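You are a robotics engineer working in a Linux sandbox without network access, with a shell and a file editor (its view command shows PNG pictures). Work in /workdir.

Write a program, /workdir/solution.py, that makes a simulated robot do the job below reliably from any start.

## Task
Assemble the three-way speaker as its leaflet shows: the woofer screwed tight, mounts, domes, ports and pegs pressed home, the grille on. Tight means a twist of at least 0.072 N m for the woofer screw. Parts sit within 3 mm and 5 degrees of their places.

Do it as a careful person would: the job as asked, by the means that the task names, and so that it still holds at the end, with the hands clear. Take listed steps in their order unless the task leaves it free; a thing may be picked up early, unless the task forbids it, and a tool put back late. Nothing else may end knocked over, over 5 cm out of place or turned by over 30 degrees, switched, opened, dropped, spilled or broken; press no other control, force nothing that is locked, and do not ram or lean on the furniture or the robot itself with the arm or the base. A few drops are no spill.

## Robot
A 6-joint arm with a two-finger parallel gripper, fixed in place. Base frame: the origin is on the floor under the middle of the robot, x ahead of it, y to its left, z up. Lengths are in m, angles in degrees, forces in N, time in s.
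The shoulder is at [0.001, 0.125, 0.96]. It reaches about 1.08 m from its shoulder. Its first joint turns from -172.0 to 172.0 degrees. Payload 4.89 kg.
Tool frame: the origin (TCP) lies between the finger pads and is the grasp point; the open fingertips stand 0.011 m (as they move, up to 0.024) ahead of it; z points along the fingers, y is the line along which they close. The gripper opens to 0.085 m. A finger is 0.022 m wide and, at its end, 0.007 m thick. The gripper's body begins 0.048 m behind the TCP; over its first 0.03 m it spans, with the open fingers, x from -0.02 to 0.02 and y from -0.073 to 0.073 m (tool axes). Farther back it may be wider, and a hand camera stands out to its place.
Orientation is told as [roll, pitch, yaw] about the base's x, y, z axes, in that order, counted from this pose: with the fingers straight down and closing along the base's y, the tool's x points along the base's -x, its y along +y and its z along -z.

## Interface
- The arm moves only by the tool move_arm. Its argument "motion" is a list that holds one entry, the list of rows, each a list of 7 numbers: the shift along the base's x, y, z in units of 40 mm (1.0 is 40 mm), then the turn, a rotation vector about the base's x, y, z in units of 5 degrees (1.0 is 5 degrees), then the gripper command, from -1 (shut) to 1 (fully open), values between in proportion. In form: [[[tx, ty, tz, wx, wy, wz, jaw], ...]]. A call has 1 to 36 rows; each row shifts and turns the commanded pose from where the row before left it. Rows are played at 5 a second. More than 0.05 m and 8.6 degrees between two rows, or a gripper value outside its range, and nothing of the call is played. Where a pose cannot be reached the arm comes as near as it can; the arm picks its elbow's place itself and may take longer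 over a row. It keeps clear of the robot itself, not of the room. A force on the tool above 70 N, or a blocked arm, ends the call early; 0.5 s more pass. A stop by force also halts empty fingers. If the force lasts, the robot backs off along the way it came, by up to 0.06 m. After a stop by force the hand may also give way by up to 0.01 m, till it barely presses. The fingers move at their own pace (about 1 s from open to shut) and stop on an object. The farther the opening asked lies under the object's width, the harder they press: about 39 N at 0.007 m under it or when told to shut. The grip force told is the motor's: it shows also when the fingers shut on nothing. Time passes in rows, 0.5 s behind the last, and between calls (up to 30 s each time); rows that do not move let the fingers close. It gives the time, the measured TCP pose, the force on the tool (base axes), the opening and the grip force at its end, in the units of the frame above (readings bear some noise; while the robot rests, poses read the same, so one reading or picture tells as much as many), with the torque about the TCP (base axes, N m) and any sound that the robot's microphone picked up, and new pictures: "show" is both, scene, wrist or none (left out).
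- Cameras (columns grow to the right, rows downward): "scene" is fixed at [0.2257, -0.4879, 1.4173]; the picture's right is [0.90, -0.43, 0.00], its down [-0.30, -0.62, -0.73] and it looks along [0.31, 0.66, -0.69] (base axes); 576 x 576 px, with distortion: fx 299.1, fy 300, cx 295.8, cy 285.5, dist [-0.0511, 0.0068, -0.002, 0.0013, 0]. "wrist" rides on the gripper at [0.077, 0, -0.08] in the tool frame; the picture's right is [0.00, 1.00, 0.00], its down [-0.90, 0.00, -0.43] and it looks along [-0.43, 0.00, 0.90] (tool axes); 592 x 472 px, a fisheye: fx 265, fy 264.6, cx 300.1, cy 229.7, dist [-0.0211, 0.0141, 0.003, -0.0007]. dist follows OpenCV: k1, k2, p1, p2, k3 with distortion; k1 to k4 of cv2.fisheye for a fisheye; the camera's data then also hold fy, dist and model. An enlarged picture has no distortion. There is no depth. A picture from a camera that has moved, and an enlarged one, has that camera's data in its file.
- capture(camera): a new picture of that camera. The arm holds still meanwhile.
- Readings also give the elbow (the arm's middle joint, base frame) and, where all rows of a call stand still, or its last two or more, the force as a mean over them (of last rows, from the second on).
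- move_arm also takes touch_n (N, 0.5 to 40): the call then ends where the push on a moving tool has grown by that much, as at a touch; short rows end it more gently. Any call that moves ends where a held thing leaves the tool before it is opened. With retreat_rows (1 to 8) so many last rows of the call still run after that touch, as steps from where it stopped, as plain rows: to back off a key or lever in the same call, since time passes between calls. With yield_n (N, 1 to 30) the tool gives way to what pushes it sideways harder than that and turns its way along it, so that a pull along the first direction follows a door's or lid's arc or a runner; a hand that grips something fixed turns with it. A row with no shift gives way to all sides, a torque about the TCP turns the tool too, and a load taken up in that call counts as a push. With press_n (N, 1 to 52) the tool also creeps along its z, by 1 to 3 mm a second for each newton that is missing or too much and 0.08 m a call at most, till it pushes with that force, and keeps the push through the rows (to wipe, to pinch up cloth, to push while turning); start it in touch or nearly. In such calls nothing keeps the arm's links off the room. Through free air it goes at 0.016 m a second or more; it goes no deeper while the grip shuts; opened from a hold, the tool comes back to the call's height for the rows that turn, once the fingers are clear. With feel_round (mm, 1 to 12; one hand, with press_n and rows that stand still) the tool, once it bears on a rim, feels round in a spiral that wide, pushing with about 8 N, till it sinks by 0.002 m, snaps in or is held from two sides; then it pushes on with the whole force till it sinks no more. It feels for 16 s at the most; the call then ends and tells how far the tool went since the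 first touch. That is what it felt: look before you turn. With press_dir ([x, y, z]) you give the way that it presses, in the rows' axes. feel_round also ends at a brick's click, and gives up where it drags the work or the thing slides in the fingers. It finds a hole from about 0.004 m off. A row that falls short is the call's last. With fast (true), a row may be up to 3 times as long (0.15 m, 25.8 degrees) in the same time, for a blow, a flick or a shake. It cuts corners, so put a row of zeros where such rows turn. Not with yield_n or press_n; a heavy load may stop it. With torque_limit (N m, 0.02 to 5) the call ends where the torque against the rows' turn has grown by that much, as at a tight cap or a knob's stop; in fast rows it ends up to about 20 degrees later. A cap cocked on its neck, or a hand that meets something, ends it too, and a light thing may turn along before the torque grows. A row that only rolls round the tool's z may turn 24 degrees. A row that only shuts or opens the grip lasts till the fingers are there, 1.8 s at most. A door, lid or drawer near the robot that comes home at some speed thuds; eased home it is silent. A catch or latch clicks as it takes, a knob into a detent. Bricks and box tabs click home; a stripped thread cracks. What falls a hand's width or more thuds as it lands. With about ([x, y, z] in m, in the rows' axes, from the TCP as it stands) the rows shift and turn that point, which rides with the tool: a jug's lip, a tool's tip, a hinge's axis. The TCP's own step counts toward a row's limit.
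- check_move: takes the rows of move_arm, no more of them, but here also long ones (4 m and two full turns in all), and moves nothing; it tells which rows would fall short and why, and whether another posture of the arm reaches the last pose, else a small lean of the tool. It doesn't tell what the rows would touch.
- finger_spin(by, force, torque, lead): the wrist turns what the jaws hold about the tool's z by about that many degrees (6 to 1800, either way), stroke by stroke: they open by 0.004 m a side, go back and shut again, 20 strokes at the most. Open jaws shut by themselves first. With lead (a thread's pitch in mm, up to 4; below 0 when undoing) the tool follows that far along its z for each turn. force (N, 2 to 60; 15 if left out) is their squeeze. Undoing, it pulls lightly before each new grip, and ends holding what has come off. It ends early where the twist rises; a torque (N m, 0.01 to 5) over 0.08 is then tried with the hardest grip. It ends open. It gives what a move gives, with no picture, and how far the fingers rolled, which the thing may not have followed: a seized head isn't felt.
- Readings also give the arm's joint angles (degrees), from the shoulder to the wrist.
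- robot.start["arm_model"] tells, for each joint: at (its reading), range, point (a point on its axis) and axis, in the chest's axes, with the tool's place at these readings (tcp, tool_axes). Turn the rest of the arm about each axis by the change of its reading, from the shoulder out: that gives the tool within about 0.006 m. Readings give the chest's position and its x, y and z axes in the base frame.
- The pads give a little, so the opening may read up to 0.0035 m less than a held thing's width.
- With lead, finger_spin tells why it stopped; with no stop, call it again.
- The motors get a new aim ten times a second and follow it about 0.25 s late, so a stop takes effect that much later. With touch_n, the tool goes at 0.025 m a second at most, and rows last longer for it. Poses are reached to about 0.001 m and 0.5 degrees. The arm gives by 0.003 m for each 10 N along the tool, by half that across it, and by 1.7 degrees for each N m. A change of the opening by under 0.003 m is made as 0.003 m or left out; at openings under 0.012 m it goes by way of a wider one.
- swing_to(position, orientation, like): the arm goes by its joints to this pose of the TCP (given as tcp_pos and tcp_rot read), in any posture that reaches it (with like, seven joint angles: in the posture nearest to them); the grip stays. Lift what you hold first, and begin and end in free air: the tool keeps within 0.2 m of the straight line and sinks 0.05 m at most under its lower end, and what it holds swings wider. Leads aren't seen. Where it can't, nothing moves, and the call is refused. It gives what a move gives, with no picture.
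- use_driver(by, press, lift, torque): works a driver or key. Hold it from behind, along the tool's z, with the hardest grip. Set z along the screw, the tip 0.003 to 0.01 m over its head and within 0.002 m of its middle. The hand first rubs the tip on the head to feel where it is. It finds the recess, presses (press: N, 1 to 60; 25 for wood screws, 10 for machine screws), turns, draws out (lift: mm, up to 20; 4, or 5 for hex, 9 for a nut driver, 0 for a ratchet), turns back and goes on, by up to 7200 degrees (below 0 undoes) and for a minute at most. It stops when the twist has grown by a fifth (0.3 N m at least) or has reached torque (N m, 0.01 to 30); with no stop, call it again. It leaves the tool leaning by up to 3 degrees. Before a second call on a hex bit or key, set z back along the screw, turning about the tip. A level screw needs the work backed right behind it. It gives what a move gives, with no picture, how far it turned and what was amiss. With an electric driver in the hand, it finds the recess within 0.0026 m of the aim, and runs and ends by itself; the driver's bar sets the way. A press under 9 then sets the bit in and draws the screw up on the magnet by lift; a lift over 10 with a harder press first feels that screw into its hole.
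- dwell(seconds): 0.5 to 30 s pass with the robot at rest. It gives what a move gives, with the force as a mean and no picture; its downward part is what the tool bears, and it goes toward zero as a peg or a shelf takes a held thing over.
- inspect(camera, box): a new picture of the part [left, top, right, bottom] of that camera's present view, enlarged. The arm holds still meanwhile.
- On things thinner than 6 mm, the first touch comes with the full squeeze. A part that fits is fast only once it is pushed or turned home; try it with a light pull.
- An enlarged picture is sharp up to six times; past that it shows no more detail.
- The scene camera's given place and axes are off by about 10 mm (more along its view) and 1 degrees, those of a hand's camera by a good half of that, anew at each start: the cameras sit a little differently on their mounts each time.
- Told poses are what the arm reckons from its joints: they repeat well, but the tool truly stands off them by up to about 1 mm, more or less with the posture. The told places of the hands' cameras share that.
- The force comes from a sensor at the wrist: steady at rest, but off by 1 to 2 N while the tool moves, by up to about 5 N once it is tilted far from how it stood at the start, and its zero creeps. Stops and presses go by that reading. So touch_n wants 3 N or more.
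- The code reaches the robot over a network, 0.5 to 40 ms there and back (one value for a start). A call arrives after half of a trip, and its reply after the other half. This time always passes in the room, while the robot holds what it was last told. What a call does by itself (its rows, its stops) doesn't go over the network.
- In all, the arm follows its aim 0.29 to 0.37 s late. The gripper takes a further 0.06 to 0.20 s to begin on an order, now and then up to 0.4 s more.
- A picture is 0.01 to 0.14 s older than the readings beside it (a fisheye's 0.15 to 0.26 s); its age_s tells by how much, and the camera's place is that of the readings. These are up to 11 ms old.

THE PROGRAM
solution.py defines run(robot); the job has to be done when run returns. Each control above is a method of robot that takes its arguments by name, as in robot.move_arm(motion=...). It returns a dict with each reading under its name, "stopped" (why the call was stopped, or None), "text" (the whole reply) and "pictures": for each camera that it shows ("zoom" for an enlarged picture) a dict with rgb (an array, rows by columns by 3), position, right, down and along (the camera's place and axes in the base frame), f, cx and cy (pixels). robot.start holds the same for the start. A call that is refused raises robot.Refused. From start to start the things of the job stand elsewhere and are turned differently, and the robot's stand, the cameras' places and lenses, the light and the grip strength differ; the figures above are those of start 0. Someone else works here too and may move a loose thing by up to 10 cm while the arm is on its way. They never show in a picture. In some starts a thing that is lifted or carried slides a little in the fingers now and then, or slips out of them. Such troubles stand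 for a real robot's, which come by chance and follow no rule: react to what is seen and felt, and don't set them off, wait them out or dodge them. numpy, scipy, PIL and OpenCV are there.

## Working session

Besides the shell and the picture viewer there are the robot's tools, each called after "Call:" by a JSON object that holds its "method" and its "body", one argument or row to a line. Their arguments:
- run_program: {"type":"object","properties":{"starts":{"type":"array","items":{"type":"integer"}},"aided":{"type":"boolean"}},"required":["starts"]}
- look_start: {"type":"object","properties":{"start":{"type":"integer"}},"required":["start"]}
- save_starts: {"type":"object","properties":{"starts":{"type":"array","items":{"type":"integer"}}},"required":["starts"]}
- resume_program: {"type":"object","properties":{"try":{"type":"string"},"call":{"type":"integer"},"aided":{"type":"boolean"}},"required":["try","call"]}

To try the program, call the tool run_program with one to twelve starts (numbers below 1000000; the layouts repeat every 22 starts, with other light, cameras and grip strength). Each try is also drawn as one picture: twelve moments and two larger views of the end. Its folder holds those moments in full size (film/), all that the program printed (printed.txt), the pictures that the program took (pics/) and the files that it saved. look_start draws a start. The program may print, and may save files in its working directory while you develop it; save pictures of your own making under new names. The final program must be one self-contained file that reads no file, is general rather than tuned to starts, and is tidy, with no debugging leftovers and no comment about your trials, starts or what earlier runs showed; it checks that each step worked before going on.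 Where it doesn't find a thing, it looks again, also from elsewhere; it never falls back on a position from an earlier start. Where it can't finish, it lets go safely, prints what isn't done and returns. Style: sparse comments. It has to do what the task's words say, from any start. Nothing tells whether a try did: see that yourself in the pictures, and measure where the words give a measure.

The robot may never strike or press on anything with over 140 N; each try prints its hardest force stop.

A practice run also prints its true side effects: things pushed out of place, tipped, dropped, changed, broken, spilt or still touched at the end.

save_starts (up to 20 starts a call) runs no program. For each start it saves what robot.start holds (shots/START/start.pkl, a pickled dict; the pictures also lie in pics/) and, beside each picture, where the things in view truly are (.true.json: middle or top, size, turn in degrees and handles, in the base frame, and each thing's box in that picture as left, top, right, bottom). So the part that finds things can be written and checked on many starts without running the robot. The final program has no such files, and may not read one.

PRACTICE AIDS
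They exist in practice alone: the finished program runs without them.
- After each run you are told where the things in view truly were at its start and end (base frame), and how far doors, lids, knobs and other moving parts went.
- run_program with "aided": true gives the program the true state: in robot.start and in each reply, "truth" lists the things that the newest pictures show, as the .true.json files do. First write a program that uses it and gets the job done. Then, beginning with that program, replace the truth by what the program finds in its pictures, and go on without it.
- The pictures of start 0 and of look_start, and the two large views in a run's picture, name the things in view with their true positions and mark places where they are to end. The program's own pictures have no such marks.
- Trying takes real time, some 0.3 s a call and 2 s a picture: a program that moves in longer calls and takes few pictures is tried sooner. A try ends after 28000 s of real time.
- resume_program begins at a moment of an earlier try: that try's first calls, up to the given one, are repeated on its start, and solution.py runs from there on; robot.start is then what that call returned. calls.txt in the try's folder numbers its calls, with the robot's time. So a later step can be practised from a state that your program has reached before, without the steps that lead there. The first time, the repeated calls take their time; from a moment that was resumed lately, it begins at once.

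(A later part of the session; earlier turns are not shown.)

View /workdir/runs/057_start155/film.png

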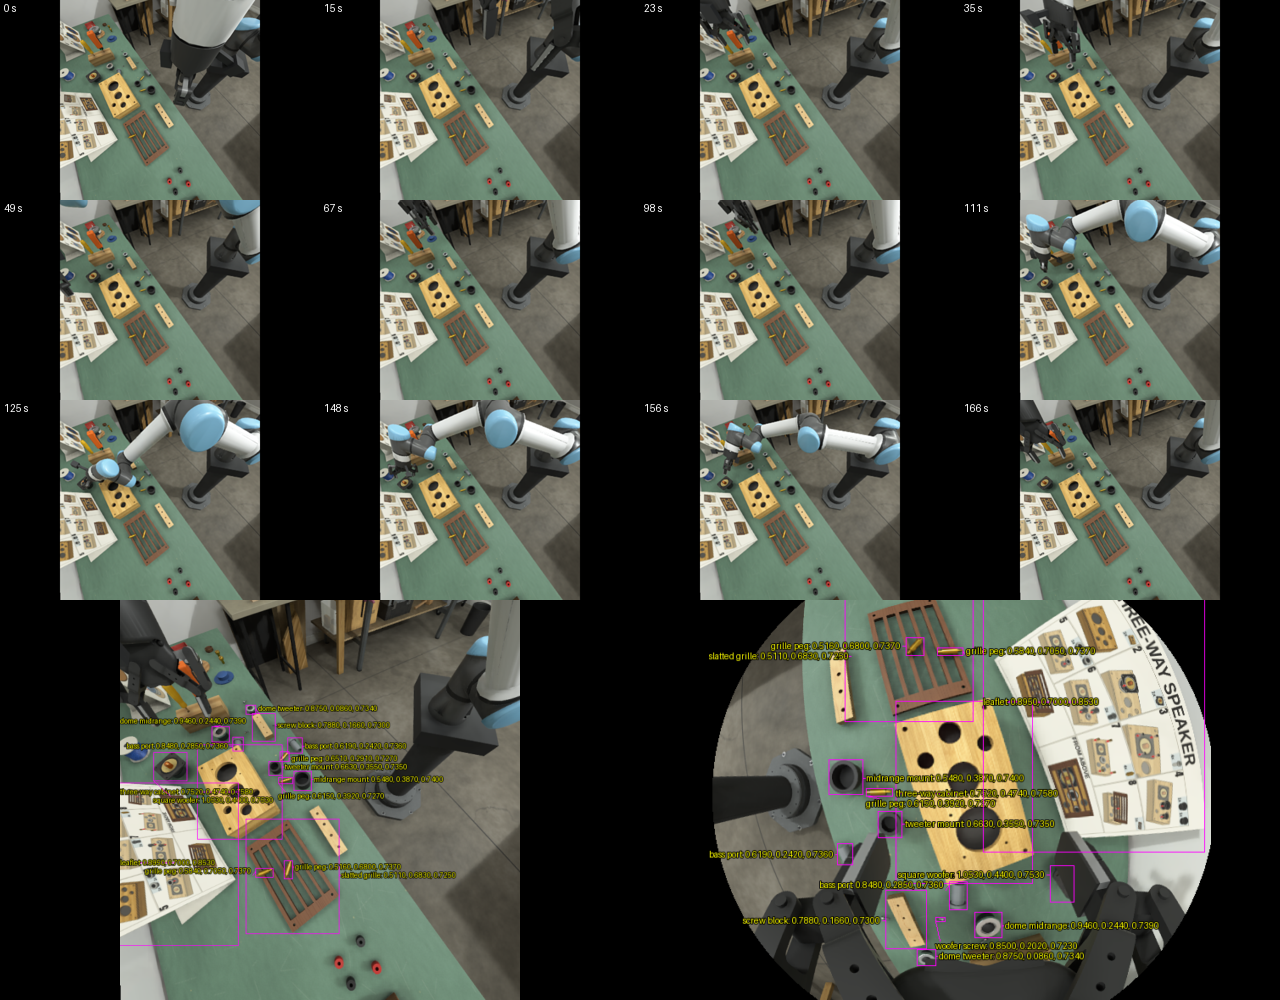

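```bash
cd /workdir; cp solution.py old/final_056.py; cp -r src old/src_final056; cat src/g_plan.py
```

```text
# ---------------------------------------------------------------- planning

HOVER = 0.06
NUDGE = 0.035
STEEPEST = 68 * DEGREE
SPINS = np.arange(24) * 15 * DEGREE
# Spots on the pads, in mm from their side and from their tip, and the cost of so small a bite.
BITES = {11: 0, 7: 0.08, 4.5: 0.25, 3.7: 0.4, 3: 0.55, 2.4: 0.9}
USUAL_SPOTS = [(11, bite) for bite in (11, 7, 4.5, 3.7, 3)] + [(bite, bite) for bite in (7, 4.5, 3)]
ALL_SPOTS = list(product((11, 7, 4.5, 3, 2.4), (7, 4.5, 3.7, 3, 2.4)))


@dataclass(eq=False)
class Grasp:
    G: np.ndarray               # the tool's pose in the thing's frame
    width: float
    opening: float
    cost: float = 0.0

    @property
    def askew(self):
        return abs(self.G[2, 1]) > 0.1


def pad_on(point, rotation, opening, across=0.0, depth=0.0):
    """The tool pose that has a spot of the pads, counted from the middle of their tips, at this point."""
    spot = np.stack(np.broadcast_arrays(across, 0.0, fingertip(opening) - depth), -1)
    return pose(rotation, point - spot @ rotation.T)


def tilted(angle):
    """The hand leaning by this angle; its camera is on the lower side where the angle is positive."""
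    return turn(vec(0, -angle, 0)) @ FINGERS_DOWN


def lowest_point(tool, opening):
    points, radii = hand_balls(opening)
    return (apply(tool, points)[..., 2] - radii).min(-1)


def way_out(tools):
    """The steepest way up that lies in the plane of the pads."""
    closing = tools[..., :3, 1]
    return unit(UP - closing * closing[..., 2:])


def hovering(tools):
    return shifted(tools, HOVER * way_out(tools))


def symmetries(shape):
    return spun(np.arange(shape.symmetry) * 2 * math.pi / shape.symmetry if shape.symmetry else SPINS)


def lying_hold(kind, yaw, tilt):
    """The tool's axes in a lying part's frame; at no yaw the fingers close across the part."""
    return kind.rests[0][:3, :3].T @ turn(UP * yaw * DEGREE) @ tilted(tilt * DEGREE)


def finger_room(shape, Gs, opening):
    points, radii = hand_balls(opening)
    return (shape.distance(apply(Gs, points)) - radii).min(1)


def endwise_holds(kind):
    """(point, width, rotation, cost, contacts) for taking a lying part by its ends."""
    shape = kind.shape
    for skew, side, tilt in product((0, 9, -9, 17, -17, 28, -28), (90, -90), np.arange(-7, 8) * 7.5):
        rotation = lying_hold(kind, side + skew, tilt)
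        closing = rotation[:, 1]
        low, high = (sign * (shape.profile @ (norm(closing[:2]), sign * closing[2])).max() / 1000 for sign in (-1, 1))
        point = shape.middle + closing * ((low + high) / 2 - shape.middle @ closing)
        ends = shape.middle + np.outer((-0.5, 0.5), kind.rests[0][0, :3] * shape.height)
        yield point, round(float(high - low), 4), rotation, 0.4 + 0.02 * abs(skew), ends


def skewed_grasps(spots):
    """Grasps on the head of a lying screw with the pads askew to it, so that it swings round as they close."""
    (height, width), openings = SCREW.grips[0], (0.02, 0.028, 0.036)
    for skew, side, tilt in product((25, -25, 45, -45, 60, -60, 70, -70), (0, 180), np.arange(-7, 8) * 7.5):
        Gs = pad_on(UP * height, lying_hold(SCREW, side + skew, tilt), width, spots[:, 0], spots[:, 1])
        free = np.column_stack([finger_room(SCREW.shape, Gs, opening) > 0.0012 for opening in openings])
        for k in np.flatnonzero(free.any(1)):
            yield Grasp(Gs[k], width, openings[free[k].argmax()], 0.15 + 0.0055 * abs(skew) + spots[k, 2])


@cache
def grasps(kind, awkward=False):
    """Grasps that suit the fitting of a part, or awkward ones that will do to fetch it out of a corner."""
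    shape, turned = kind.shape, isinstance(kind.shape, Lathe)
    tilts = np.arange(-21, 22) * 7.5 * DEGREE if turned else np.arange(-7, 8) * 6 * DEGREE
    twirls = SPINS[:6] if shape.symmetry == 4 else [0.0]
    grips = [*kind.grips, *kind.spare_grips] if awkward else kind.grips
    holds = [(UP * height, width, turn(UP * twirl) @ tilted(tilt), 0.3 * (tilt < -0.2), [UP * height])
             for (height, width), tilt, twirl in product(grips, tilts, twirls)]
    if awkward and turned and shape.height > shape.width:
        holds += endwise_holds(kind)
    spots = np.unique([(side * (11 - edge) / 1000, depth / 1000, BITES[edge] + BITES[depth])
                       for (edge, depth), side in product(ALL_SPOTS if awkward else USUAL_SPOTS, (1, -1))], axis=0)
    found = list(skewed_grasps(spots)) if awkward and kind is SCREW else []
    for (point, width, rotation, cost, contacts), (slack, slack_cost) in product(holds, ((0.011, 0), (0.005, 0.7))):
        Gs, opening = pad_on(point, rotation, width, spots[:, 0], spots[:, 1]), round(width + slack, 4)
        x, _, z = np.moveaxis(apply(inverse(Gs), contacts), -1, 0)
        bite = np.minimum(PAD_WIDTH / 2 - np.abs(x), fingertip(width) - z).min(1)
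        free = (finger_room(shape, Gs, opening) > 0.0012) & (finger_room(shape, Gs, width) > -0.0008) & (bite > 0.001)
        found += [Grasp(Gs[k], width, opening, cost + slack_cost + spots[k, 2]) for k in np.flatnonzero(free)]
    return found


def blindness(grasp):
    """The cost of a grasp with which the camera sees the part's hole too nearly edge on."""
    eye = (grasp.G @ CAMERA_MOUNT)[:3, 3]
    return 3 * ramp(angle_between(eye, UP), 66 * DEGREE, 86 * DEGREE)


class Planner:
    def __init__(self, kinematics, bench):
        self.kinematics, self.bench, self.home = kinematics, bench, bench.cabinet.centre
        self.spurned = []       # grasps with which the present step has gone wrong

    def gaps(self, tools, joints, opening, skip=(), load=None, cap=0.01):
        """For each tool pose, how near the hand, its load and the wrist come to anything but the bench top."""
        points, radii = hand_balls(opening)
        if load is not None:
            points, radii = np.vstack([points, load]), np.r_[radii, np.zeros(len(load))]
        points = np.concatenate([apply(tools, points), self.kinematics.balls(joints)], 1)
        radii = np.r_[radii, self.kinematics.BALL_RADII]
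        return self.bench.clearance(points, radii, skip, cap), (points[..., 2] - radii).min(1) - self.bench.top

    def prices(self, tools, openings, skip=(), touching=False, rise=HOVER):
        """The cost of working at each tool pose with the fingers at these openings; infinite where it can't be."""
        shape, tools = tools.shape[:-2], tools.reshape(-1, 4, 4)
        costs = np.full(len(tools), np.inf)
        lean = angle_between(tools[:, :3, 2], -UP)
        joints, ok = self.kinematics.solve(tools)
        raised, reachable = self.kinematics.solve(shifted(tools, rise * way_out(tools)))
        ok &= (lean < STEEPEST) & reachable
        floor = -0.0003 if touching else 0.001
        ok[ok] = lowest_point(tools[ok], min(openings)) > self.bench.top + floor
        costs[ok] = (0.5 * (lean / (45 * DEGREE)) ** 2 + 0.6 * ramp(joints[:, 2], 35 * DEGREE, 14 * DEGREE)
                     + 2 * np.abs(tools[:, 2, 1]))[ok]
        for opening in sorted(openings, reverse=True):
            for part in np.array_split(np.flatnonzero(ok), ok.sum() // 1500 + 1) if ok.any() else ():
                around, above = self.gaps(tools[part], joints[part], opening, skip, cap=0.006)
                ok[part] = (around > 0.0004) & (above > floor)
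                costs[part] += (0.6 * ramp(around, 0.006, 0.0004) + 0.6 * ramp(around, 0.0018, 0.0004)
                                + 0.2 * ramp(above, 0.003, 0.001) * (not touching))
        if ok.any():
            wrists = self.kinematics.balls(np.array([joints[ok], (joints + raised)[ok] / 2, raised[ok]]))
            room = self.bench.clearance(wrists, self.kinematics.BALL_RADII, skip, cap=0.012).min(0)
            costs[ok] += np.where(room > 0.0004, 1.5 * ramp(room, 0.012, 0.0004), np.inf)
        return np.where(ok, costs, np.inf).reshape(shape)

    def table(self, options, poses, thing, rise=HOVER):
        """Prices for each of these grasps with the thing at each of these poses."""
        costs = np.full((len(options), len(poses)), np.inf)
        for openings in {(grasp.width, grasp.opening) for grasp in options}:
            rows = [k for k, grasp in enumerate(options) if (grasp.width, grasp.opening) == openings]
            tools = poses @ np.array([options[k].G for k in rows])[:, None]
            costs[rows] = self.prices(tools, openings, [thing], thing.kind is SCREW, rise)
        return costs

    def effort(self, A, tools):
        travel = np.abs(self.kinematics.solve(tools)[0] - self.kinematics.solve(A)[0])
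        return 0.08 * travel.max(-1) + 0.02 * travel.sum(-1)

    def obscured(self, thing, tools):
        """Whether something stands between a thing and the camera while the hand hovers over these tool poses."""
        eyes = (hovering(tools) @ CAMERA_MOUNT)[..., None, :3, 3]
        return self.bench.clearance(thing.centre + (eyes - thing.centre) * np.linspace(0.1, 0.8, 8)[:, None],
                                    0.0, [thing], cap=0.001) < 0

    def picks(self, thing, here, awkward=False):
        """(grasp, cost, the thing's pose as the grasp has it) for every way of taking a thing, cheapest first."""
        options, T = grasps(thing.kind, awkward), thing.T
        if thing.lying:
            T = pose(axes(T[:3, 2], -UP), T[:3, 3])
        poses = T @ symmetries(thing.kind.shape)
        tools, costs = poses @ np.array([g.G for g in options])[:, None], self.table(options, poses, thing)
        ok = np.isfinite(costs)
        if ok.any():
            costs[ok] += self.effort(here, tools[ok]) + 0.7 * self.obscured(thing, tools[ok])
        for failure in self.spurned:
            costs[[abs(g.width - failure.width) < 0.002 and gap(g.G, failure.G)[1] < 0.2 for g in options]] += 0.5
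        found = [(grasp, row.min() + grasp.cost, poses[row.argmin()]) for grasp, row in zip(options, costs)]
        return sorted((entry for entry in found if np.isfinite(entry[1])), key=second)

    def seatings(self, kind, seat):
        """The poses in which a part may be let go over its seat, and the cost of each."""
        cabinet = self.bench.cabinet.T
        poses = [cabinet @ pose(position=seat + UP * rise) @ symmetries(kind.shape) for rise in kind.release]
        return np.concatenate(poses), np.repeat(0.8 * np.arange(len(poses)), len(poses[0]))

    def transfer(self, thing, picks, targets, target_costs):
        """The cheapest (pick, cost, target) that takes a thing to one of the target poses, or None."""
        best = None
        for first in range(0, len(picks), 40):
            batch = picks[first:first + 40]
            if best and batch[0][1] > best[1]:
                break
            costs = self.table([pick[0] for pick in batch], targets, thing, thing.kind.travel + 0.02) + target_costs
            for (grasp, cost, start), row in zip(batch, costs):
                if np.isfinite(row.min()):
                    row = row + cost + self.effort(start @ grasp.G, targets @ grasp.G)
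                    if not best or row.min() < best[1]:
                        best = (grasp, cost, start), row.min(), targets[row.argmin()]
        return best

    def parking(self, thing, count=9):
        """Free places on the bench, within easy reach and not far from the thing."""
        bench, radius = self.bench, thing.kind.shape.radius
        spots = bench.spots(0.02, radius + 0.02)
        room = bench.clearance(spots[:, None] + UP * 0.012, radius, [thing], cap=0.08)
        costs = (-25 * room + 2 * norm(spots - thing.centre) + 3 * norm(spots - bench.cabinet.centre)
                 + 4 * np.abs(norm(level(spots - bench.base)) - 0.66) + 0.5 * ~bench.holds(spots, 0.1))
        costs[(room < 0.012) | (norm(level(spots - thing.centre)) < 0.03)] = np.inf
        while count and np.isfinite(costs.min()):
            spot, count = spots[costs.argmin()], count - 1
            costs[norm(spots - spot) < 0.07] = np.inf
            yield spot

    def restings(self, kind, spot, anyhow):
        """Poses in which a part can be put down at a spot: those that suit its fitting, and then any other."""
        toward, yaws = azimuth(self.bench.base - spot), (0, 45, -45, 90, -90) + (135, -135, 180) * anyhow
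        for rest in kind.rests[:3 if anyhow else 1 if kind.rests[0][2, 2] < 0.7 else 2]:
            rest = shifted(rest, -level(apply(rest, kind.shape.middle)))
            for yaw in yaws if kind.shape.symmetry or abs(rest[2, 2]) < 0.7 else (0,):
                yield spun(toward + yaw * DEGREE, spot + UP * 0.0005) @ rest

    def direct(self, thing, seat, here):
        picks = [(grasp, cost + blindness(grasp), T) for grasp, cost, T in self.picks(thing, here)]
        return self.transfer(thing, sorted(picks, key=second), *self.seatings(thing.kind, seat))

    def relay(self, thing, picks, seat=None):
        """A transfer to a free place; with a seat, its cost includes that of going on from there to the seat."""
        plans, before = [], thing.T
        slants, costs = vec(*(angle_between(pick[0].G[:3, 2], UP) for pick in picks)), vec(*map(second, picks))
        drop = UP * 0.004 * (thing.kind is SCREW and before[2, 2] < -0.7)
        for spot in self.parking(thing) if picks else ():
            for T in self.restings(thing.kind, spot + drop, seat is None):
                poses, leans = T @ symmetries(thing.kind.shape), np.abs(slants - angle_between(T[:3, 2], -UP))
                apt = np.sort(np.argsort(costs + 9 * ramp(leans, 45 * DEGREE, 90 * DEGREE))[:40])
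                plan = self.transfer(thing, [picks[k] for k in apt], poses, np.zeros(len(poses)))
                if plan and seat is None:
                    return plan
                if plan:
                    thing.T = T
                    onward, thing.T = self.direct(thing, seat, plan[2] @ plan[0][0].G), before
                    plans += [(plan[0], 0.5 * plan[1] + onward[1], plan[2])] if onward else []
            if len(plans) > 3 and min(map(second, plans)) < 2.8 + 0.08 * len(plans):
                break
        return min(plans, key=second, default=None)

    def course(self, thing, seat, here, patience):
        """The next transfer for a thing and whether it leads to the seat; a relay has to save more than `patience`."""
        plan = self.direct(thing, seat, here)
        if plan and plan[1] < 2.5 + patience:
            return plan, True
        picks = self.picks(thing, here)
        if not picks or picks[0][1] > 1.5:
            picks = self.picks(thing, here, awkward=True)
        relay = self.relay(thing, picks, seat)
        if plan and (not relay or plan[1] < relay[1] + patience):
            return plan, True
        return relay or self.relay(thing, picks), False

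    def graspable(self, thing, here, cost):
        picks = self.picks(thing, here, awkward=True)
        return bool(picks) and picks[0][1] < cost

    def nudge(self, thing, here):
        """The tool poses between which the shut fingers slide the cabinet a little way off a thing, or None."""
        bench, cabinet, before = self.bench, self.bench.cabinet, self.bench.cabinet.T
        if thing.centre[2] > cabinet.centre[2] or cabinet.distance(thing.skin).min() > 0.05:
            return None
        fitted = [other for other in bench.things if other.seat is not None or other is cabinet]
        G = np.array([pad_on(np.zeros(3), tilted(tilt * DEGREE), 0.0) for tilt in (0, 20, -20, 40, -40)])
        points, radii = hand_balls(0.0)
        for cost, way in product((2.2, 4), heading(SPINS[::6]) @ before[:3, :3].T):
            rear = cabinet.centre + way * (((cabinet.skin - cabinet.centre) @ way).min() - 0.028) + UP * 0.02
            starts = (spun(SPINS, rear)[:, None] @ G).reshape(-1, 4, 4)
            slacks = (cabinet.distance(apply(starts, points)) - radii).min(1)
            ends, costs = shifted(starts, np.outer(slacks + NUDGE, way)), self.prices(starts, [0.0])
            track = cabinet.skin + way * np.linspace(0.012, NUDGE + 0.005, 3)[:, None, None]
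            room = bench.clearance(track, 0.0, [*fitted, thing]).min()
            bench.move_cabinet(shifted(before, way * (NUDGE + 0.003)))
            costs += self.prices(ends, [0.0]) + self.effort(here, starts)
            helps = (room > 0.003 and norm(cabinet.centre - self.home) < NUDGE + 0.01 and np.isfinite(costs.min())
                     and self.graspable(thing, here, cost))
            bench.move_cabinet(before)
            if helps:
                return starts[costs.argmin()], ends[costs.argmin()]
        return None

    def shove(self, thing, here):
        """The tool poses between which the shut fingers push a thing out into the open."""
        bench, options, skin = self.bench, [], thing.skin[::5]
        G = np.array([pad_on(np.zeros(3), tilted(tilt * DEGREE), 0.0, across / 1000)
                      for tilt, across in product((0, 6, -6, 12, -12, 20, -20, 30, -30), (0, 4, -4, 7, -7, 10, -10))])
        G = shifted(G, np.outer(bench.top + 0.0012 - lowest_point(G, 0.0), UP))
        tightest = min(bench.clearance(skin, 0.0, [thing]), 0) - 0.0005
        for yaw, length in product(np.arange(120) * 3 * DEGREE, (0.025, 0.045, 0.065)):
            way = heading(yaw + math.pi / 2)
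            track = skin + way * np.linspace(0.005, length, 6)[:, None, None]
            room = bench.clearance(track, 0.0, [thing], cap=0.025)
            if room.min() > tightest and bench.holds(track[-1], 0.02).all():
                rear = ((thing.centre - skin) @ way).max() + 0.014
                stops = level(thing.centre) + way * np.linspace(-rear - 0.005, length - rear, 4)[:, None]
                tools = spun(yaw, stops)[:, None] @ G
                x, _, z = np.moveaxis(apply(inverse(tools[0]), skin), -1, 0)
                met = np.mean((np.abs(x) < PAD_WIDTH / 2) & (z < fingertip(0.0) - 0.0005), 1)
                costs = self.prices(tools, [0.0], [thing]).max(0) + self.effort(here, tools[0]) - 200 * room[-1]
                costs += 10 * length + 20 * max(norm(level(stops[-1] - bench.base)) - 0.85, 0)
                costs += np.where(met > 0.2, 2 * ramp(met, 0.7, 0.2), np.inf)
                options.append((tools[[0, -1], costs.argmin()], costs.min()))
        options = sorted((option for option in options if np.isfinite(option[1])), key=second)
        if not options:
            raise Trouble(f"the {thing.kind.name} cannot be got at", tries=6)
        for (start, end), _ in options[:60:4]:
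            push = (end - start)[:3, 3]
            before, thing.T = thing.T, shifted(thing.T, push - 0.005 * unit(push))
            freed, thing.T = self.graspable(thing, end, 2.2), before
            if freed:
                return start, end
        return max(options, key=lambda option: gap(*option[0])[0] - 0.005 * option[1])[0]

    def viewpoint(self, target, distance, here, opening, skip=(), load=None, unlike=()):
        """A tool pose from which the camera has a clear view of the target, unlike that from some other places."""
        rays = np.array([UP * math.cos(tilt) + heading(bearing) * math.sin(tilt)
                         for tilt, bearing in product(vec(8, 22, 36, 50) * DEGREE, SPINS[::2])])
        sight = target + rays[:, None] * np.linspace(0.03, distance, 14)[:, None]
        costs = 1.5 * angle_between(rays, UP) + 3 * (self.bench.clearance(sight, 0.004, skip) < 0)
        for eye in unlike:
            costs += 2.5 * ramp(angle_between(rays, eye - target), 35 * DEGREE, 15 * DEGREE)
        farther = vec(0, 0.05, 0.12)[:, None, None]
        cameras = pose(axes(-rays[:, None], heading(SPINS[::2])), (target + rays * (distance + farther))[:, :, None])
        tools = (cameras @ inverse(CAMERA_MOUNT)).reshape(-1, 4, 4)
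        joints, ok = self.kinematics.solve(tools)
        ok[ok] = np.minimum(*self.gaps(tools[ok], joints[ok], opening, skip, load, cap=0.03)) > 0.02
        costs = np.broadcast_to(costs[:, None] + 15 * farther, cameras.shape[:3]).ravel()
        costs = np.where(ok, costs + 2 * self.effort(here, tools), np.inf)
        if not ok.any():
            raise Trouble("no place to look from")
        return tools[costs.argmin()]

    def route(self, A, B, opening, skip=(), load=None, upright=None):
        """The tool's poses, row by row, on a free way from A to B; `upright` is a tool axis to keep near plumb."""
        def raised(T, height, pull):
            return shifted(T, UP * max(height - T[2, 3], 0) + pull * unit(level(self.bench.base - T[:3, 3])))

        def least_gaps(tools):
            return np.minimum(*self.gaps(tools, self.kinematics.solve(tools)[0], opening, skip, load, cap=0.035))

        def roomier(T):
            options = shifted(T, 0.04 * unit(heading(SPINS[::2]) + UP * vec(0.2, 1)[:, None, None]).reshape(-1, 3))
            return options[np.where(self.kinematics.solve(options)[1], least_gaps(options), -1).argmax()]

        def skimming():
            """As low as a string drawn taut over what lies between."""
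            stops, rises = np.array([A, *self.kinematics.path([A, B])]), np.arange(0, 0.3, 0.012)
            gaps = least_gaps(shifted(stops[:, None], UP * rises[:, None]).reshape(-1, 4, 4)).reshape(len(stops), -1)
            needs, kinks = rises[(np.minimum(gaps, 0.017) - 1e-4 * rises).argmax(1)], [0, len(stops) - 1]
            needs = (needs + ndimage.maximum_filter1d(needs, 3)) / 2
            while (excess := needs - np.interp(range(len(stops)), kinks, needs[kinks])).max() > 0.002:
                kinks = sorted([*kinks, excess.argmax()])
            return A, *shifted(stops, np.outer(needs, UP))[kinks], B

        def ways():
            heights = self.bench.top + vec(0.1, 0.14, 0.18, 0.23, 0.29, 0.36, 0.44)
            yield A, B
            if load is not None:
                yield skimming()
            for h in heights:
                yield A, raised(A, h, 0), raised(B, h, 0), B
            for pull, h in product((0.06, 0.14, 0.25), heights):
                yield (A, raised(A, min(h, A[2, 3] + 0.04), 0), raised(A, h, pull), raised(B, h, pull),
                       raised(B, min(h, B[2, 3] + 0.04), 0), B)
            for (C, D), pull, h in product([(roomier(A), roomier(B))], (0, 0.14), heights):
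                yield A, C, raised(C, h, pull), raised(D, h, pull), D, B

        ends, judged = least_gaps(np.array([A, B])), []
        for way in ways():
            path = self.kinematics.path(way)
            gaps = least_gaps(path)
            away = [norm(path[:, :3, 3] - T[:3, 3]) + 0.1 * gap(path, T)[1] for T in (A, B)]
            near_ends = np.minimum(*(end - 0.3 * abs(end) - 0.001 + 0.2 * run for end, run in zip(ends, away)))
            margin = np.where(gaps >= near_ends, 0.03, gaps).min()
            if upright is not None and angle_between(path[:, :3, :3] @ upright, UP).max() > 25 * DEGREE:
                margin = min(margin, 0.006)
            if not self.kinematics.solve(path[np.minimum(*away) > 0.06])[1].all():
                margin = min(margin, 0.004)
            if margin > (0.022 if load is None else 0.012):
                return path
            judged.append((path, margin))
        path, margin = max(judged, key=second)
        if margin < min(0.003, ends.min() - 0.003):
            raise Trouble("no free way")
        return path

    def bearing(self, frames, opening, here, skip=(), frame_costs=0.0):
        """The tool pose in which the fingertips bear on the origin of one of these level frames."""
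        G = np.array([pad_on(np.zeros(3), tilted(tilt), opening, np.sign(tilt) * PAD_WIDTH / 2)
                      for tilt in vec(0, 12, -12, 22, -22, 32, -32, 42, -42) * DEGREE])
        tools = frames @ G[:, None]
        costs = (self.prices(shifted(tools, UP * 0.003), [opening], skip, rise=0.035) + self.effort(here, tools)
                 + 3 * angle_between(tools[..., :3, 2], -UP) + frame_costs)
        if not np.isfinite(costs.min()):
            raise Trouble("the fingertips cannot be brought to bear")
        return tools.reshape(-1, 4, 4)[costs.argmin()]

    def stroke(self, screw, foot, opening):
        """The tool pose, fingertips at a screw's foot, from which it turns the farthest clockwise, and how far."""
        yaws, options = -np.arange(48) * 7.5 * DEGREE, []
        for tilt in vec(0, 6, -6, 10, -10, 14, -14, 19, -19, 24, -24) * DEGREE:
            G = pad_on(np.zeros(3), tilted(tilt), opening, np.sign(tilt) * (PAD_WIDTH / 2 - 0.0025))
            tools = spun(yaws, foot - UP * lowest_point(G, opening)) @ G
            free = np.isfinite(self.prices(shifted(tools, UP * 0.0025), [opening], [screw], rise=0.025))
            runs = [np.argmin(np.r_[np.roll(free, -first), False]) for first in range(len(free))]
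            sweep = (max(runs) - 1) * 7.5 * DEGREE
            options.append(((tools[np.argmax(runs)], sweep), min(sweep, 2.0) - 2.5 * abs(tilt) - 9 * (sweep < 0.5)))
        (tool, sweep), _ = max(options, key=second)
        if sweep < 0.5:
            raise Trouble("the screw cannot be reached to turn it")
        return tool, sweep
```

```bash
cd /workdir; cat src/d_kit.py src/e_arm.py; cat lib.py; cat dbg.py; sed -n 1,176p src/b_shapes.py | grep -n -A42 "class Woofer"
```

```text
# ---------------------------------------------------------------- the kit

@dataclass(eq=False)
class Kind:
    name: str
    shape: Shape
    colour: str
    count: int = 1
    seats: list = ()            # where it ends up, in mm in the cabinet's frame
    travel: float = 0.0         # from the mouth of its hole to its seat
    entry: float = 0.0          # how deep in its hole it stands by itself
    release: tuple = ()         # how far above its seat it may be let go, best first
    grips: tuple = ()           # (height along its axis, width there)
    straddle: tuple = ()        # (height, opening) at which the fingertips bear on it
    spare_grips: tuple = ()     # these serve only to move it

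    @cached_property
    def rests(self):
        """The poses in which it can rest on a level surface; the first is how it is laid out."""
        if not isinstance(self.shape, Lathe):
            return [pose()]
        lying, inverted = self.shape.lying(), pose(FINGERS_DOWN, UP * self.shape.height)
        return [lying, pose(), inverted] if self.shape.height > self.shape.width else [pose(), lying, inverted]


def cup(body, flange, bore, height):
    return Lathe((0, 0), (body - 1, 0), (body, 1), (body, height - 6), (flange, height - 6), (flange, height),
                 (bore, height), (bore, 3), (0, 3))


def dome(body, flange, recess, height):
    return Lathe((0, 0), (body - 1, 0), (body, 1), (body, height - 8), (flange, height - 8), (flange, height - 1),
                 (flange - 1, height), (recess, height), (recess - 1.5, height - 1.5), (0, height - 1.5))


def block(length, pitch, radius):
    return Board((length, 37, 20), [(pitch * (k - 1.5), 0, radius) for k in range(4)])


PEG_HOLES = [(126 * sx, 66 * sy) for sx, sy in CORNERS]
SCREW_HOLES = [(-62 + 37 * sx, 37 * sy) for sx, sy in CORNERS]
PORT_HOLES = [(68, 49), (68, -49)]
CABINET_HOLES = ([(x, y, 4.1) for x, y in PEG_HOLES] + [(x, y, 2.5) for x, y in SCREW_HOLES]
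                 + [(x, y, 13.1) for x, y in PORT_HOLES] + [(-62, 0, 38.2), (24, 0, 26.1), (100, 0, 18.1)])

CABINET = Kind("cabinet", Board((280, 160, 76), CABINET_HOLES, symmetry=1), "wood")
BLOCKS = [Kind("peg block", block(172, 42, 4.4), "wood"), Kind("screw block", block(141, 34, 2.8), "wood")]
WOOFER = Kind("woofer", Woofer(), "grey", 1, [(-62, 0, 32.5)], 0.0435, 0.041, (0.0,), [(0.056, 0.02)])
SCREW = Kind("screw", Lathe((0, 0), (1.8, 0), (2.4, 0.6), (2.4, 16), (4.5, 16), (4.5, 18.9), (3.3, 20.1), (0, 20.1)),
             "steel", 4, [(x, y, 64) for x, y in SCREW_HOLES], 0.016, 0.004, (0.0085, 0.0105), [(0.0172, 0.009)], (),
             [(0.004, 0.0048)])
MOUNTS = [Kind("midrange mount", cup(26, 30, 23, 40), "black", 1, [(24, 0, 42)], 0.034, 0.012, (0.003, 0.012),
               [(0.038, 0.06)], (0.040, 0.042), [(0.008, 0.052)]),
          Kind("tweeter mount", cup(18, 22, 15, 30), "black", 1, [(100, 0, 52)], 0.024, 0.01, (0.003, 0.012),
               [(0.028, 0.044)], (0.030, 0.028), [(0.008, 0.036)])]
DOMES = [Kind("midrange dome", dome(22.5, 28, 17, 34), "grey", 1, [(24, 0, 56)], 0.026, 0.01, (0.003, 0.012),
              [(0.031, 0.056)], (0.034, 0.037), [(0.006, 0.045)]),
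         Kind("tweeter dome", dome(14.5, 20, 12, 24), "grey", 1, [(100, 0, 66)], 0.016, 0.006, (0.003, 0.008),
              [(0.021, 0.04)], (0.024, 0.025), [(0.005, 0.029)])]
PORT = Kind("port", Lathe((10, 0), (12, 0), (13, 1), (13, 45), (17.5, 45), (17.5, 53), (10, 53)), "grey", 2,
            [(x, y, 31) for x, y in PORT_HOLES], 0.045, 0.015, (0.003, 0.012, 0.022), [(0.049, 0.035)], (0.053, 0.02),
            [(0.012, 0.026), (0.028, 0.026)])
PEG = Kind("peg", Lathe((0, 0), (3.1, 0), (3.9, 0.8), (3.9, 10), (6.9, 10), (6.9, 40), (2.9, 40), (2.9, 48), (1.2, 51),
                        (0, 51)),
           "brass", 4, [(x, y, 66) for x, y in PEG_HOLES], 0.010, 0.003, (0.003,), [(0.026, 0.0138), (0.034, 0.0138)],
           (0.040, 0.02), [(0.017, 0.0138), (0.004, 0.0078), (0.045, 0.0058)])
GRILLE = Kind("grille", Board((280, 160, 10), [(x, y, 3.3) for x, y in PEG_HOLES],
                              [(0, 29.3 * k, 112, 10.3) for k in range(-2, 3)]),
              "walnut", 1, [(0, 0, 106)], 0.011, 0.0085, (0.0,), [(0.006, 0.038)], (0.010, 0.022))
PARTS = [WOOFER, SCREW, *MOUNTS, *DOMES, PORT, PEG, GRILLE]


@dataclass(eq=False)
class Thing:
    kind: Kind
    T: np.ndarray
    seat: np.ndarray = None     # its seat in the cabinet's frame, once it is in its hole
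    views: list = ()            # the last pictures of it, as long as it has not been touched

    @property
    def centre(self):
        return apply(self.T, self.kind.shape.middle)

    @property
    def skin(self):
        return apply(self.T, self.kind.shape.skin)

    @property
    def lying(self):
        return abs(self.T[2, 2]) < 0.7

    def distance(self, points):
        return self.kind.shape.distance(apply(inverse(self.T), points))

    def unhidden(self, points, eye):
        ray = unit(eye - points)
        keep = norm(np.cross(self.centre - points, ray)) > self.kind.shape.radius
        if not keep.all():
            keep[~keep] = self.kind.shape.unhidden(apply(inverse(self.T), points[~keep]), apply(inverse(self.T), eye))
        return keep


# ---------------------------------------------------------------- the robot's own shape

CAMERA_MOUNT = pose(axes(vec(-0.4305, 0, 0.9026), vec(0, 1, 0)), vec(0.077, 0, -0.08))
PAD_WIDTH = 0.022


def fingertip(opening):
    """How far the fingertips stand ahead of the TCP."""
    return np.interp(opening, [0, 0.012, 0.02, 0.04, 0.06, 0.085], [0.0241, 0.0244, 0.0242, 0.0225, 0.0189, 0.0111])


@cache
def hand_balls(opening):
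    """Centres and radii, in the tool's frame, of balls that fill the fingers and the hand."""
    half, tip = opening * 500, fingertip(opening) * 1000
    pad = [(x, y, 0, 0) for x in (-11, -5.5, 0, 5.5, 11) for y in (0, 7.2)]
    pad += [(x, y, -z, 0) for x in (-11, 11) for y in (0, 7.2) for z in (5, 10, 16, 24)]
    pad += [(x, 3.6, -z, 3.6) for x in (-7.4, 0, 7.4) for z in (3.6, 9, 15, 22, 30)]
    carrier = [(x, y, -z, 0) for x in (-7, 0, 7) for y, z in ((12, 5.5), (13.7, 9), (13.7, 14), (13.7, 20), (13.7, 27))]
    joint = [(x, y, -z, 8) for x in (-5.5, 5.5) for y, z in ((7, 33), (14.5, 42), (24, 50))]
    finger = np.array(pad + carrier + joint) + (0, half, tip, 0)
    links = [np.linspace((x, half + 7, tip - 46, 9), (x, 13, -78, 9), 3) for x in (-12, 12)]
    links.append(np.linspace((0, half + 24, tip - 54, 14), (0, max(54, 44 + half / 2.2), -82, 14), 3))
    side = np.vstack([finger, *links])
    palm = [(0, y, z, 23) for y in (-22, 0, 22) for z in (-68, -88)]
    body = [(0, 0, -z, 42) for z in (118, 145, 172, 200)] + [(79, 0, -96, 23), (52, 0, -106, 12), (-35, 0, -97, 25)]
    balls = np.vstack([side, side * (1, -1, 1, 1), palm, body]) / 1000
    return balls[:, :3], balls[:, 3]


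def hide_hand(view, opening):
    tool = view.told @ inverse(view.lens.mount)
    points, radii = hand_balls(round(opening, 4))
    cube = np.array(list(product((-1, 1), repeat=3)))
    boxes = apply(tool, points)[:, None] + (0.85 * radii[:, None, None] + 0.0015) * cube @ tool[:3, :3].T
    in_pad = radii < 0.004
    for side in (1, -1):
        view.cover(view.clear, boxes[(radii == 0) & (points[:, 1] * side > 0)].reshape(-1, 3), 0)
        view.cover(view.clear, boxes[~in_pad & (radii < 0.015) & (points[:, 1] * side > 0)
                                     & (points[:, 2] > -0.1)].reshape(-1, 3), 0)
    view.cover(view.clear, apply(tool, cube * (0.022, 0.075, 0.03) + (0, 0, -0.076)), 0)


class Kinematics:
    LIMITS = np.array([[-168, 168], [-93, 110], [14, 158], [-62, 268], [15, 165], [-171, 171]]) * DEGREE
    BALL_RADII = np.repeat([0.052, 0.05, 0.05, 0.052, 0.06], [2, 3, 3, 6, 1])

    def __init__(self, start):
        model = start["arm_model"]
        points, spindles = np.array(model["point"]), np.array(model["axis"])
        across = unit(spindles[1])
        self.base = points[0] + np.array(start["chest position"])
        self.upper = norm(np.cross(points[3] - points[1], across))
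        self.fore = norm(np.cross(points[4] - points[3], across))
        self.offset = (points[5] - points[0]) @ across
        self.link = abs((points[6] - points[5]) @ spindles[5])
        self.hand = abs((np.array(model["tcp"]) - points[5]) @ spindles[6])
        self.refused = []

    def solve(self, T):
        """Joint angles for tool poses, and which of the poses can be reached."""
        x, z = T[..., :3, 0], T[..., :3, 2]
        wrist = T[..., :3, 3] - self.hand * z - self.base
        radius = np.maximum(norm(wrist[..., :2]), self.offset)
        q1 = wrap(azimuth(wrist) - np.arcsin(self.offset / radius))
        out, across = heading(q1), heading(q1 + math.pi / 2)
        link = unit(np.cross(z, across))
        a, h = dot(wrist - self.link * link, out), (wrist - self.link * link)[..., 2]
        bend = np.clip((a * a + h * h - self.upper ** 2 - self.fore ** 2) / (2 * self.upper * self.fore), -1, 1)
        q3 = np.arccos(bend)
        q2 = np.arctan2(a, h) - np.arctan2(self.fore * np.sin(q3), self.upper + self.fore * bend)
        q4 = q2 + q3 + np.arctan2(link[..., 2], dot(link, out))
        q6 = np.arctan2(dot(np.cross(x, link), z), -dot(link, x))
        joints = np.stack([q1, q2, q3, q4, angle_between(z, across), q6], -1)
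        within = ((joints > self.LIMITS[:, 0]) & (joints < self.LIMITS[:, 1])).all(-1)
        folded = joints[..., 4] > (142 + 18 * np.sin(q6 - 62 * DEGREE) ** 2) * DEGREE
        for posture in self.refused:
            within &= np.abs(joints - posture).max(-1) > 7 * DEGREE
        return joints, within & ~folded & (radius > 0.3)

    def chain(self, joints):
        q1, q2, q3, q4, q5, q6 = np.moveaxis(joints[..., None], -2, 0)
        out, across = heading(q1[..., 0]), heading(q1[..., 0] + math.pi / 2)
        upper, fore, link = (out * np.sin(a) + UP * np.cos(a) for a in (q2, q2 + q3, q2 + q3 - q4 + math.pi / 2))
        z = np.cross(across, link) * np.sin(q5) + across * np.cos(q5)
        elbow = self.base + self.upper * upper
        inner = elbow + self.fore * fore
        middle = inner + self.offset * across
        outer = middle + self.link * link
        x = -link * np.cos(q6) - np.cross(z, link) * np.sin(q6)
        return pose(axes(z, x), outer + self.hand * z), (elbow, inner, middle, outer), (across, link, z)

    def forward(self, joints):
        return self.chain(joints)[0]

    def path(self, stops):
        """Tool poses, one for each row, that lead by the joints through these poses or as near as can be."""
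        joints, path = self.solve(np.array(stops))[0], []
        joints[1:-1] = np.clip(joints[1:-1], *self.LIMITS.T)
        for a, b in zip(joints, joints[1:]):
            fine = self.forward(np.linspace(a, b, 25))
            shift, angle = gap(fine[:-1], fine[1:])
            effort = np.r_[0, np.cumsum(np.maximum(shift / 0.046, angle / (8 * DEGREE)))]
            if effort[-1] > 0.01:
                marks = np.linspace(0, effort[-1], math.ceil(effort[-1]) + 1)
                shares = np.interp(marks, effort, np.linspace(0, 1, 25))
                path += list(self.forward(a + np.r_[shares[1:], 1][:, None] * (b - a)))
        return np.array(path + [stops[-1]])

    def balls(self, joints):
        """Centres of balls that fill the wrist and the forearm."""
        _, (elbow, inner, middle, outer), (across, link, z) = self.chain(joints)
        centres = [outer - 0.015 * z, outer + 0.03 * z, middle - 0.015 * link, middle + 0.02 * link,
                   middle + 0.055 * link, inner - 0.015 * across, inner + 0.03 * across, inner + 0.08 * across]
        return np.stack(centres + [inner + (elbow - inner) * k / 7 for k in range(1, 8)], -2)
import glob,pickle,time,sys
from dbg import DEBUG
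for _f in sorted(glob.glob('/workdir/src/[a-w]_*.py')): exec(compile(open(_f).read(),_f,'exec'))
np.set_printoptions(precision=4,suppress=True,linewidth=200)
NAMES={'cabinet':'three-way cabinet','woofer':'square woofer','grille':'slatted grille','midrange dome':'dome midrange','tweeter dome':'dome tweeter','port':'bass port','peg':'grille peg','screw':'woofer screw'}
def L(s,n): return pickle.load(open(f'/workdir/data/{s}/{n}.pkl','rb'))
def draw(view,things,scale=1):
    im=cv2.resize(view.rgb[...,::-1].copy(),None,fx=scale,fy=scale,interpolation=cv2.INTER_CUBIC)
    for t in things:
        P,_=t.kind.shape.outline(apply(inverse(t.T),view.eye))
        for u in (view.project(apply(t.T,P))+.5)*scale-.5: cv2.circle(im,(int(u[0]*8),int(u[1]*8)),6,(255,0,255),-1,cv2.LINE_AA,3)
    return im
def tile(ims,cols,size=None,out='/workdir/v/a.png'):
    if size: ims=[cv2.resize(i,None,fx=size/max(i.shape[:2]),fy=size/max(i.shape[:2]),interpolation=cv2.INTER_AREA) for i in ims]
    H=max(i.shape[0] for i in ims);W=max(i.shape[1] for i in ims)
    ims=[cv2.copyMakeBorder(i,0,H-i.shape[0],0,W-i.shape[1],0) for i in ims]
    while len(ims)%cols: ims.append(np.zeros_like(ims[0]))
    cv2.imwrite(out,np.vstack([np.hstack(ims[i:i+cols]) for i in range(0,len(ims),cols)]))
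def load_views(s):
    recs=L(s,'recs'); E,g,C=L(s,'cal2'); lens=Lens(mat_tint([p for p in recs if p['tag']=='calwide']),E,g)
    V={}
    for p in recs[2:]:
        v=View(p,lens); hide_hand(v,.085); V.setdefault(p['tag'],[]).append(v)
    return V,C
KINDS={k.name:k for k in PARTS+BLOCKS+[CABINET]}
def load_bench(s):
    things,frame,depth,bits,shape=L(s,'bench'); kin=Kinematics(L(s,'start'))
    b=Bench.__new__(Bench); b.things=[Thing(KINDS[n],T) for n,T in things]; b.cabinet=b.things[0]; b.base=kin.base; b.top=b.cabinet.T[2,3]
    b.frame,b.depth=frame,depth; b.filled=np.unpackbits(bits)[:np.prod(shape)].reshape(shape).astype(bool)
    back=b.ORIGIN[1]+np.arange(shape[1])*b.CELL>depth
    b.filled&=ndimage.binary_dilation(ndimage.binary_opening(b.filled[...,1:3].all(-1),np.ones((2,2))))[...,None]|back[None,:,None]; b.measure_clutter()
    return b,kin
def load_fit(run,n,scale=1):
    d=pickle.load(open(f'{run}/f{n:03d}.pkl','rb')); lens=Lens(*d['lens']); views=[]
    for png,told,focal,centre,fisheye,clear in d['views']:
        rgb=cv2.imdecode(png,1); clear=np.unpackbits(clear)[:rgb.shape[0]*rgb.shape[1]].reshape(rgb.shape[:2])
        if scale!=1: rgb=cv2.resize(rgb,None,fx=scale,fy=scale,interpolation=cv2.INTER_AREA); clear=cv2.resize(clear,rgb.shape[1::-1],interpolation=cv2.INTER_NEAREST)
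        v=View.__new__(View); v.rgb,v.lens,v.told,v.focal,v.centre,v.fisheye,v.clear,v.colours=rgb,lens,told,focal*scale,(centre+.5)*scale-.5,fisheye,clear,{}
        views.append(v)
    b=Bench.__new__(Bench); b.things=[Thing(KINDS[k],T,np.zeros(3) if s else None) for k,T,s in d['things']]; b.cabinet=b.things[0]; b.top=b.cabinet.T[2,3]
    t=Thing(KINDS[d['kind']],d['T0']); b.things.append(t)
    return d,b,t,views
def load_moves(run):
    out=[]
    with open(f'{run}/moves.pkl','rb') as f:
        while True:
            try: out.append(pickle.load(f))
            except EOFError: return out
def load_state(run,nn):
    s=pickle.load(open(f'/workdir/runs/{run}/state{nn:02d}.pkl','rb')); kin=Kinematics(pickle.load(open(f'/workdir/runs/{run}/start.pkl','rb')))
    b=object.__new__(Bench); b.things=[Thing(KINDS[n],T,seat) for n,T,seat in s['things']]
    b.cabinet=b.things[0]; b.base=kin.base; b.top=s['top']; b.frame=s['frame']; b.depth=s['depth']; b.refuted=[]; 
    b.filled=np.unpackbits(s['bits'])[:np.prod(s['shape'])].reshape(s['shape']).astype(bool); b.measure_clutter()
    return b,kin,Planner(kin,b)
def load_pics(run,t0,t1,lens,width=0.085):
    import json
    from PIL import Image
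    calls=[l.split() for l in open(f'/workdir/runs/{run}/calls.txt') if l[0].isdigit()]
    times=[float(c[1]) for c in calls if c[3] in ('capture','inspect')]
    files=sorted(glob.glob(f'/workdir/runs/{run}/pics/*.json'),key=lambda f:int(f.split('/')[-1].split('_')[0]))[2:]
    out=[]
    for f,t in zip(files,times):
        if t0<=t<=t1:
            d=json.load(open(f)); d['rgb']=np.array(Image.open(f[:-4]+'png').convert('RGB')); v=View(d,lens); hide_hand(v,width); v.time=t; v.name=f.split('/')[-1]; out.append(v)
    return out
def pic(run,name,lens,width=0.085):
    import json
    from PIL import Image
    f=glob.glob(f'/workdir/runs/{run}/pics/{name:03d}_*.json')[0]
    d=json.load(open(f)); d['rgb']=np.array(Image.open(f[:-4]+'png').convert('RGB')); v=View(d,lens); hide_hand(v,width); v.name=name; return v
def resurvey(run,first,last):
    "bench and lens from the survey pictures first..last of a run"
    import os
    cache=f'/workdir/runs/{run}/resurvey.pkl'
    names=[int(f.split('/')[-1][:3]) for f in sorted(glob.glob(f'/workdir/runs/{run}/pics/*.json'))]
    lens=Lens((0.19,0.16)); views=[pic(run,n,lens) for n in names if first<=n<=last]
    wides=[v for v in views if v.fisheye is not None]; lens.tint=mat_tint([{'rgb':v.rgb} for v in wides[:6]])
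    if os.path.exists(cache): T,lens.correction,lens.gain=pickle.load(open(cache,'rb'))
    else:
        T=cabinet_poses(wides[0])[0][0]; T=calibrate(views[:12],CABINET.shape,T,0.012); T=calibrate(views,CABINET.shape,T,0.003,0.72)
        pickle.dump((T,lens.correction,lens.gain),open(cache,'wb'))
    b=Bench(Thing(CABINET,T),vec(.06,0,.96),wides); b.detect([GRILLE,*BLOCKS],views)
    return b,lens,views
def clutter_from(b,run,nn):
    s,_,_=load_state(run,nn); b.frame,b.depth,b.filled,b.field,b.base=s.frame,s.depth,s.filled,s.field,s.base
def bench_map(b,th=None,half=.3,scale=9,marks=()):
    H=np.where(b.filled.any(-1),b.filled.shape[2]-np.argmax(b.filled[...,::-1],-1),0)
    im=cv2.applyColorMap((H.T[::-1]*4).astype(np.uint8),cv2.COLORMAP_JET); im=cv2.resize(im,None,fx=scale,fy=scale,interpolation=cv2.INTER_NEAREST)
    px=lambda P:[(int((p[0]+.5)*scale),int((H.shape[1]-p[1]-.5)*scale)) for p in (apply(inverse(b.frame),P)-b.ORIGIN)/b.CELL]
    for t in b.things:
        for p in px(t.skin): cv2.circle(im,p,1,(255,255,255) if t is not th else (0,0,255),-1)
    for r in (.6,.8,1.0):
        for p in px(level(b.base)+r*heading(np.arange(0,6.3,.02))): cv2.circle(im,p,1,(0,255,255),-1)
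    for p in px(np.array(marks).reshape(-1,3)): cv2.circle(im,p,3,(0,255,0),-1)
    x,y=px((th or b.cabinet).centre[None])[0]; n=int(half/b.CELL*scale)
    im=cv2.copyMakeBorder(im,n,n,n,n,0); return im[y:y+2*n,x:x+2*n]
def situation(run,nn,n):
    "bench as at fit n, clutter as at checkpoint nn"
    b,kin,pl=load_state(run,nn); d,b2,t,views=load_fit('runs/'+run,n); t.T=d['T']
    b.things=b2.things; b.cabinet=b.things[0]
    return b,kin,pl,t,d['tool'],views
import pickle,time,math
import numpy as np, cv2
np.set_printoptions(precision=2,suppress=True,linewidth=200)
class Debug:
    "Development log; the build leaves every line that calls it out of the final program."
    def __init__(s): s.g=None; s.job=None; s.n=0; s.t0=time.time(); s.log=None; s.calls=0; s.quiet=True; s.pics=[]; s.later=0
    def __call__(s,*a):
        if s.quiet: return
        t=s.job.arm.reply['time'] if s.job else 0
        s.log.write(f'{t:6.1f} {time.time()-s.t0:5.0f} '+' '.join(f'{x:.4g}' if isinstance(x,float) else str(x) for x in a)+'\n'); s.log.flush()
    def detail(s,*a): s('   cand',*[(np.round(x*1000) if isinstance(x,np.ndarray) else float(x) if not isinstance(x,str) else x) for x in a])
    def begin(s,job):
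        s.job=job; s.quiet=False; s.log=open('log.txt','w'); s.g=job.survey.__globals__
        if 'arm_model' in job.arm.robot.start: pickle.dump(job.arm.robot.start,open('start.pkl','wb'))
    def later_look(s,job,thing):
        if thing.kind.name=='peg': s('peg after snap'); job.sight(thing)
    def keep(s,picture,arm): pass
    def move(s,arm,chain,guards):
        if s.quiet: return
        r=arm.reply
        with open('moves.pkl','ab') as f: pickle.dump(dict(t=r['time'],chain=chain,T=arm.T,stop=r['stopped'],guards=guards,F=r['ft_force'],M=r['moment'],q=r['joint angles'],w=r['grip_width']),f)
        if r['stopped'] or r.get('heard') or any('reach' in k for k in r): s('   move',guards,'|',(r['stopped'] or '').split(';')[0].replace('the force on the tool changed by as much as was asked','touch'),'|',r.get('heard') or '',*[k for k in r if 'reach' in k],'F',r['ft_force'],'err',(arm.T-chain[-1])[:3,3]*1000)
    def fit(s,what,thing,T,q,views,*more,shape=None):
        if s.quiet: return
        g=s.g; s.n+=1; sh=shape or thing.kind.shape
        s(f'   #{s.n}',what,thing.kind.name,'q',round(float(q),2),'d',(g['apply'](T,sh.middle)-thing.centre)*1000,'rot',np.degrees(g['rotvec_of'](T[:3,:3]@thing.T[:3,:3].T)),*more)
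        ims=[]
        for v in views:
            im=v.rgb[...,::-1].copy(); im[v.clear==0]//=2
            P,_=sh.outline(g['apply'](g['inverse'](T),v.eye))
            for u in v.project(g['apply'](T,P)): cv2.circle(im,(int(u[0]*8),int(u[1]*8)),8,(255,0,255),-1,cv2.LINE_AA,3)
            ims.append(cv2.resize(im,None,fx=592/im.shape[0],fy=592/im.shape[0]))
        im=np.hstack(ims); cv2.putText(im,f'{s.n} {what} {thing.kind.name} {q:.2f}',(4,22),0,.7,(0,0,255),2); cv2.imwrite(f'f{s.n:03d}.jpg',im)
        pickle.dump(dict(what=what,kind=thing.kind.name,T0=thing.T,T=T,q=q,tool=s.job.arm.T,width=s.job.arm.width,lens=(views[0].lens.tint,views[0].lens.correction,views[0].lens.gain),
            things=[(t.kind.name,t.T,t.seat is not None) for t in s.job.bench.things if t is not thing],
            views=[(cv2.imencode('.png',v.rgb)[1],v.told,v.focal,v.centre,v.fisheye,np.packbits(v.clear)) for v in views]),open(f'f{s.n:03d}.pkl','wb')) if what!='register' or q<.7 else None
    def plan(s,plan):
        g=s.g; (grasp,c,start),total,end=plan; lean=lambda T:round(math.degrees(g['angle_between']((T@grasp.G)[:3,2],-g['UP'])))
        R=grasp.G[:3,:3]; spot=R.T@(np.array([0,0,0.])-grasp.G[:3,3])
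        return f"cost {c:.2f}/{total:.2f} grasp {grasp.cost:.2f} w {grasp.width*1000:.0f}/{grasp.opening*1000:.0f} lean {lean(start)}>{lean(end)} r {np.hypot(start[0,3]-.06,start[1,3]):.2f}>{np.hypot(end[0,3]-.06,end[1,3]):.2f} z {end[2,3]*1000:.1f}"
    def checkpoint(s,job,steps):
        b=job.bench
        pickle.dump(dict(things=[(t.kind.name,t.T,t.seat) for t in b.things],frame=b.frame,depth=b.depth,top=b.top,bits=np.packbits(b.filled),shape=b.filled.shape,
            lens=(job.arm.lens.tint,job.arm.lens.correction,job.arm.lens.gain),mount=job.arm.lens.mount,biases=job.arm.biases,opening=job.arm.opening,left=len(steps)+s.later,time=job.arm.reply['time']),open(f'state{len(steps)+s.later:02d}.pkl','wb'))
        import resource; s('checkpoint',len(steps)+s.later,'cpu',round(time.process_time()),'MB',resource.getrusage(0).ru_maxrss//1024)
DEBUG=Debug()
149:class Woofer(Shape):
150-    middle, radius, width, height, symmetry = UP * 0.035, 0.065, 0.093, 0.066, 4
151-    SEAT, FACE = 0.0435, 0.0475
152-    HOLES = np.array([(0.037 * sx, 0.037 * sy, 0.0475) for sx, sy in CORNERS])
153-
154-    def __init__(self):
155-        self.body = Lathe((0, 0), (30, 0), (30, 20), (37, 43.5), (30, 43.5), (10, 38), (10, 57), (8.7, 61.5), (5, 65),
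156-                          (0, 66))
157-        self.frame = Board((94, 94, 4), [(37 * sx, 37 * sy, 2.75) for sx, sy in CORNERS] + [(0, 0, 30.2)], rounding=11)
158-
159-    def distance(self, points):
160-        return np.minimum(self.frame.distance(points - UP * self.SEAT), self.body.distance(points))
161-
162-    def outline(self, eye):
163-        points, tangents = self.frame.outline(eye - UP * self.SEAT)
164-        keep = self.unhidden(points + UP * self.SEAT, eye) & ((points[:, 2] > 0) | (norm(points) > 0.04))
165-        return points[keep] + UP * self.SEAT, tangents[keep]
166-
167-
168-class Group(Shape):
169-    """Shapes that move as one, each with its pose in the frame of the first."""
170-
171-    def __init__(self, members):
172-        self.members, self.middle, self.radius = members, members[0][0].middle, members[0][0].radius
173-
174-    def outline(self, eye):
175-        outlines = [(shape.outline(apply(inverse(T), eye)), T) for shape, T in self.members]
176-        return joined((apply(T, points), tangents @ T[:3, :3].T) for (points, tangents), T in outlines)
```

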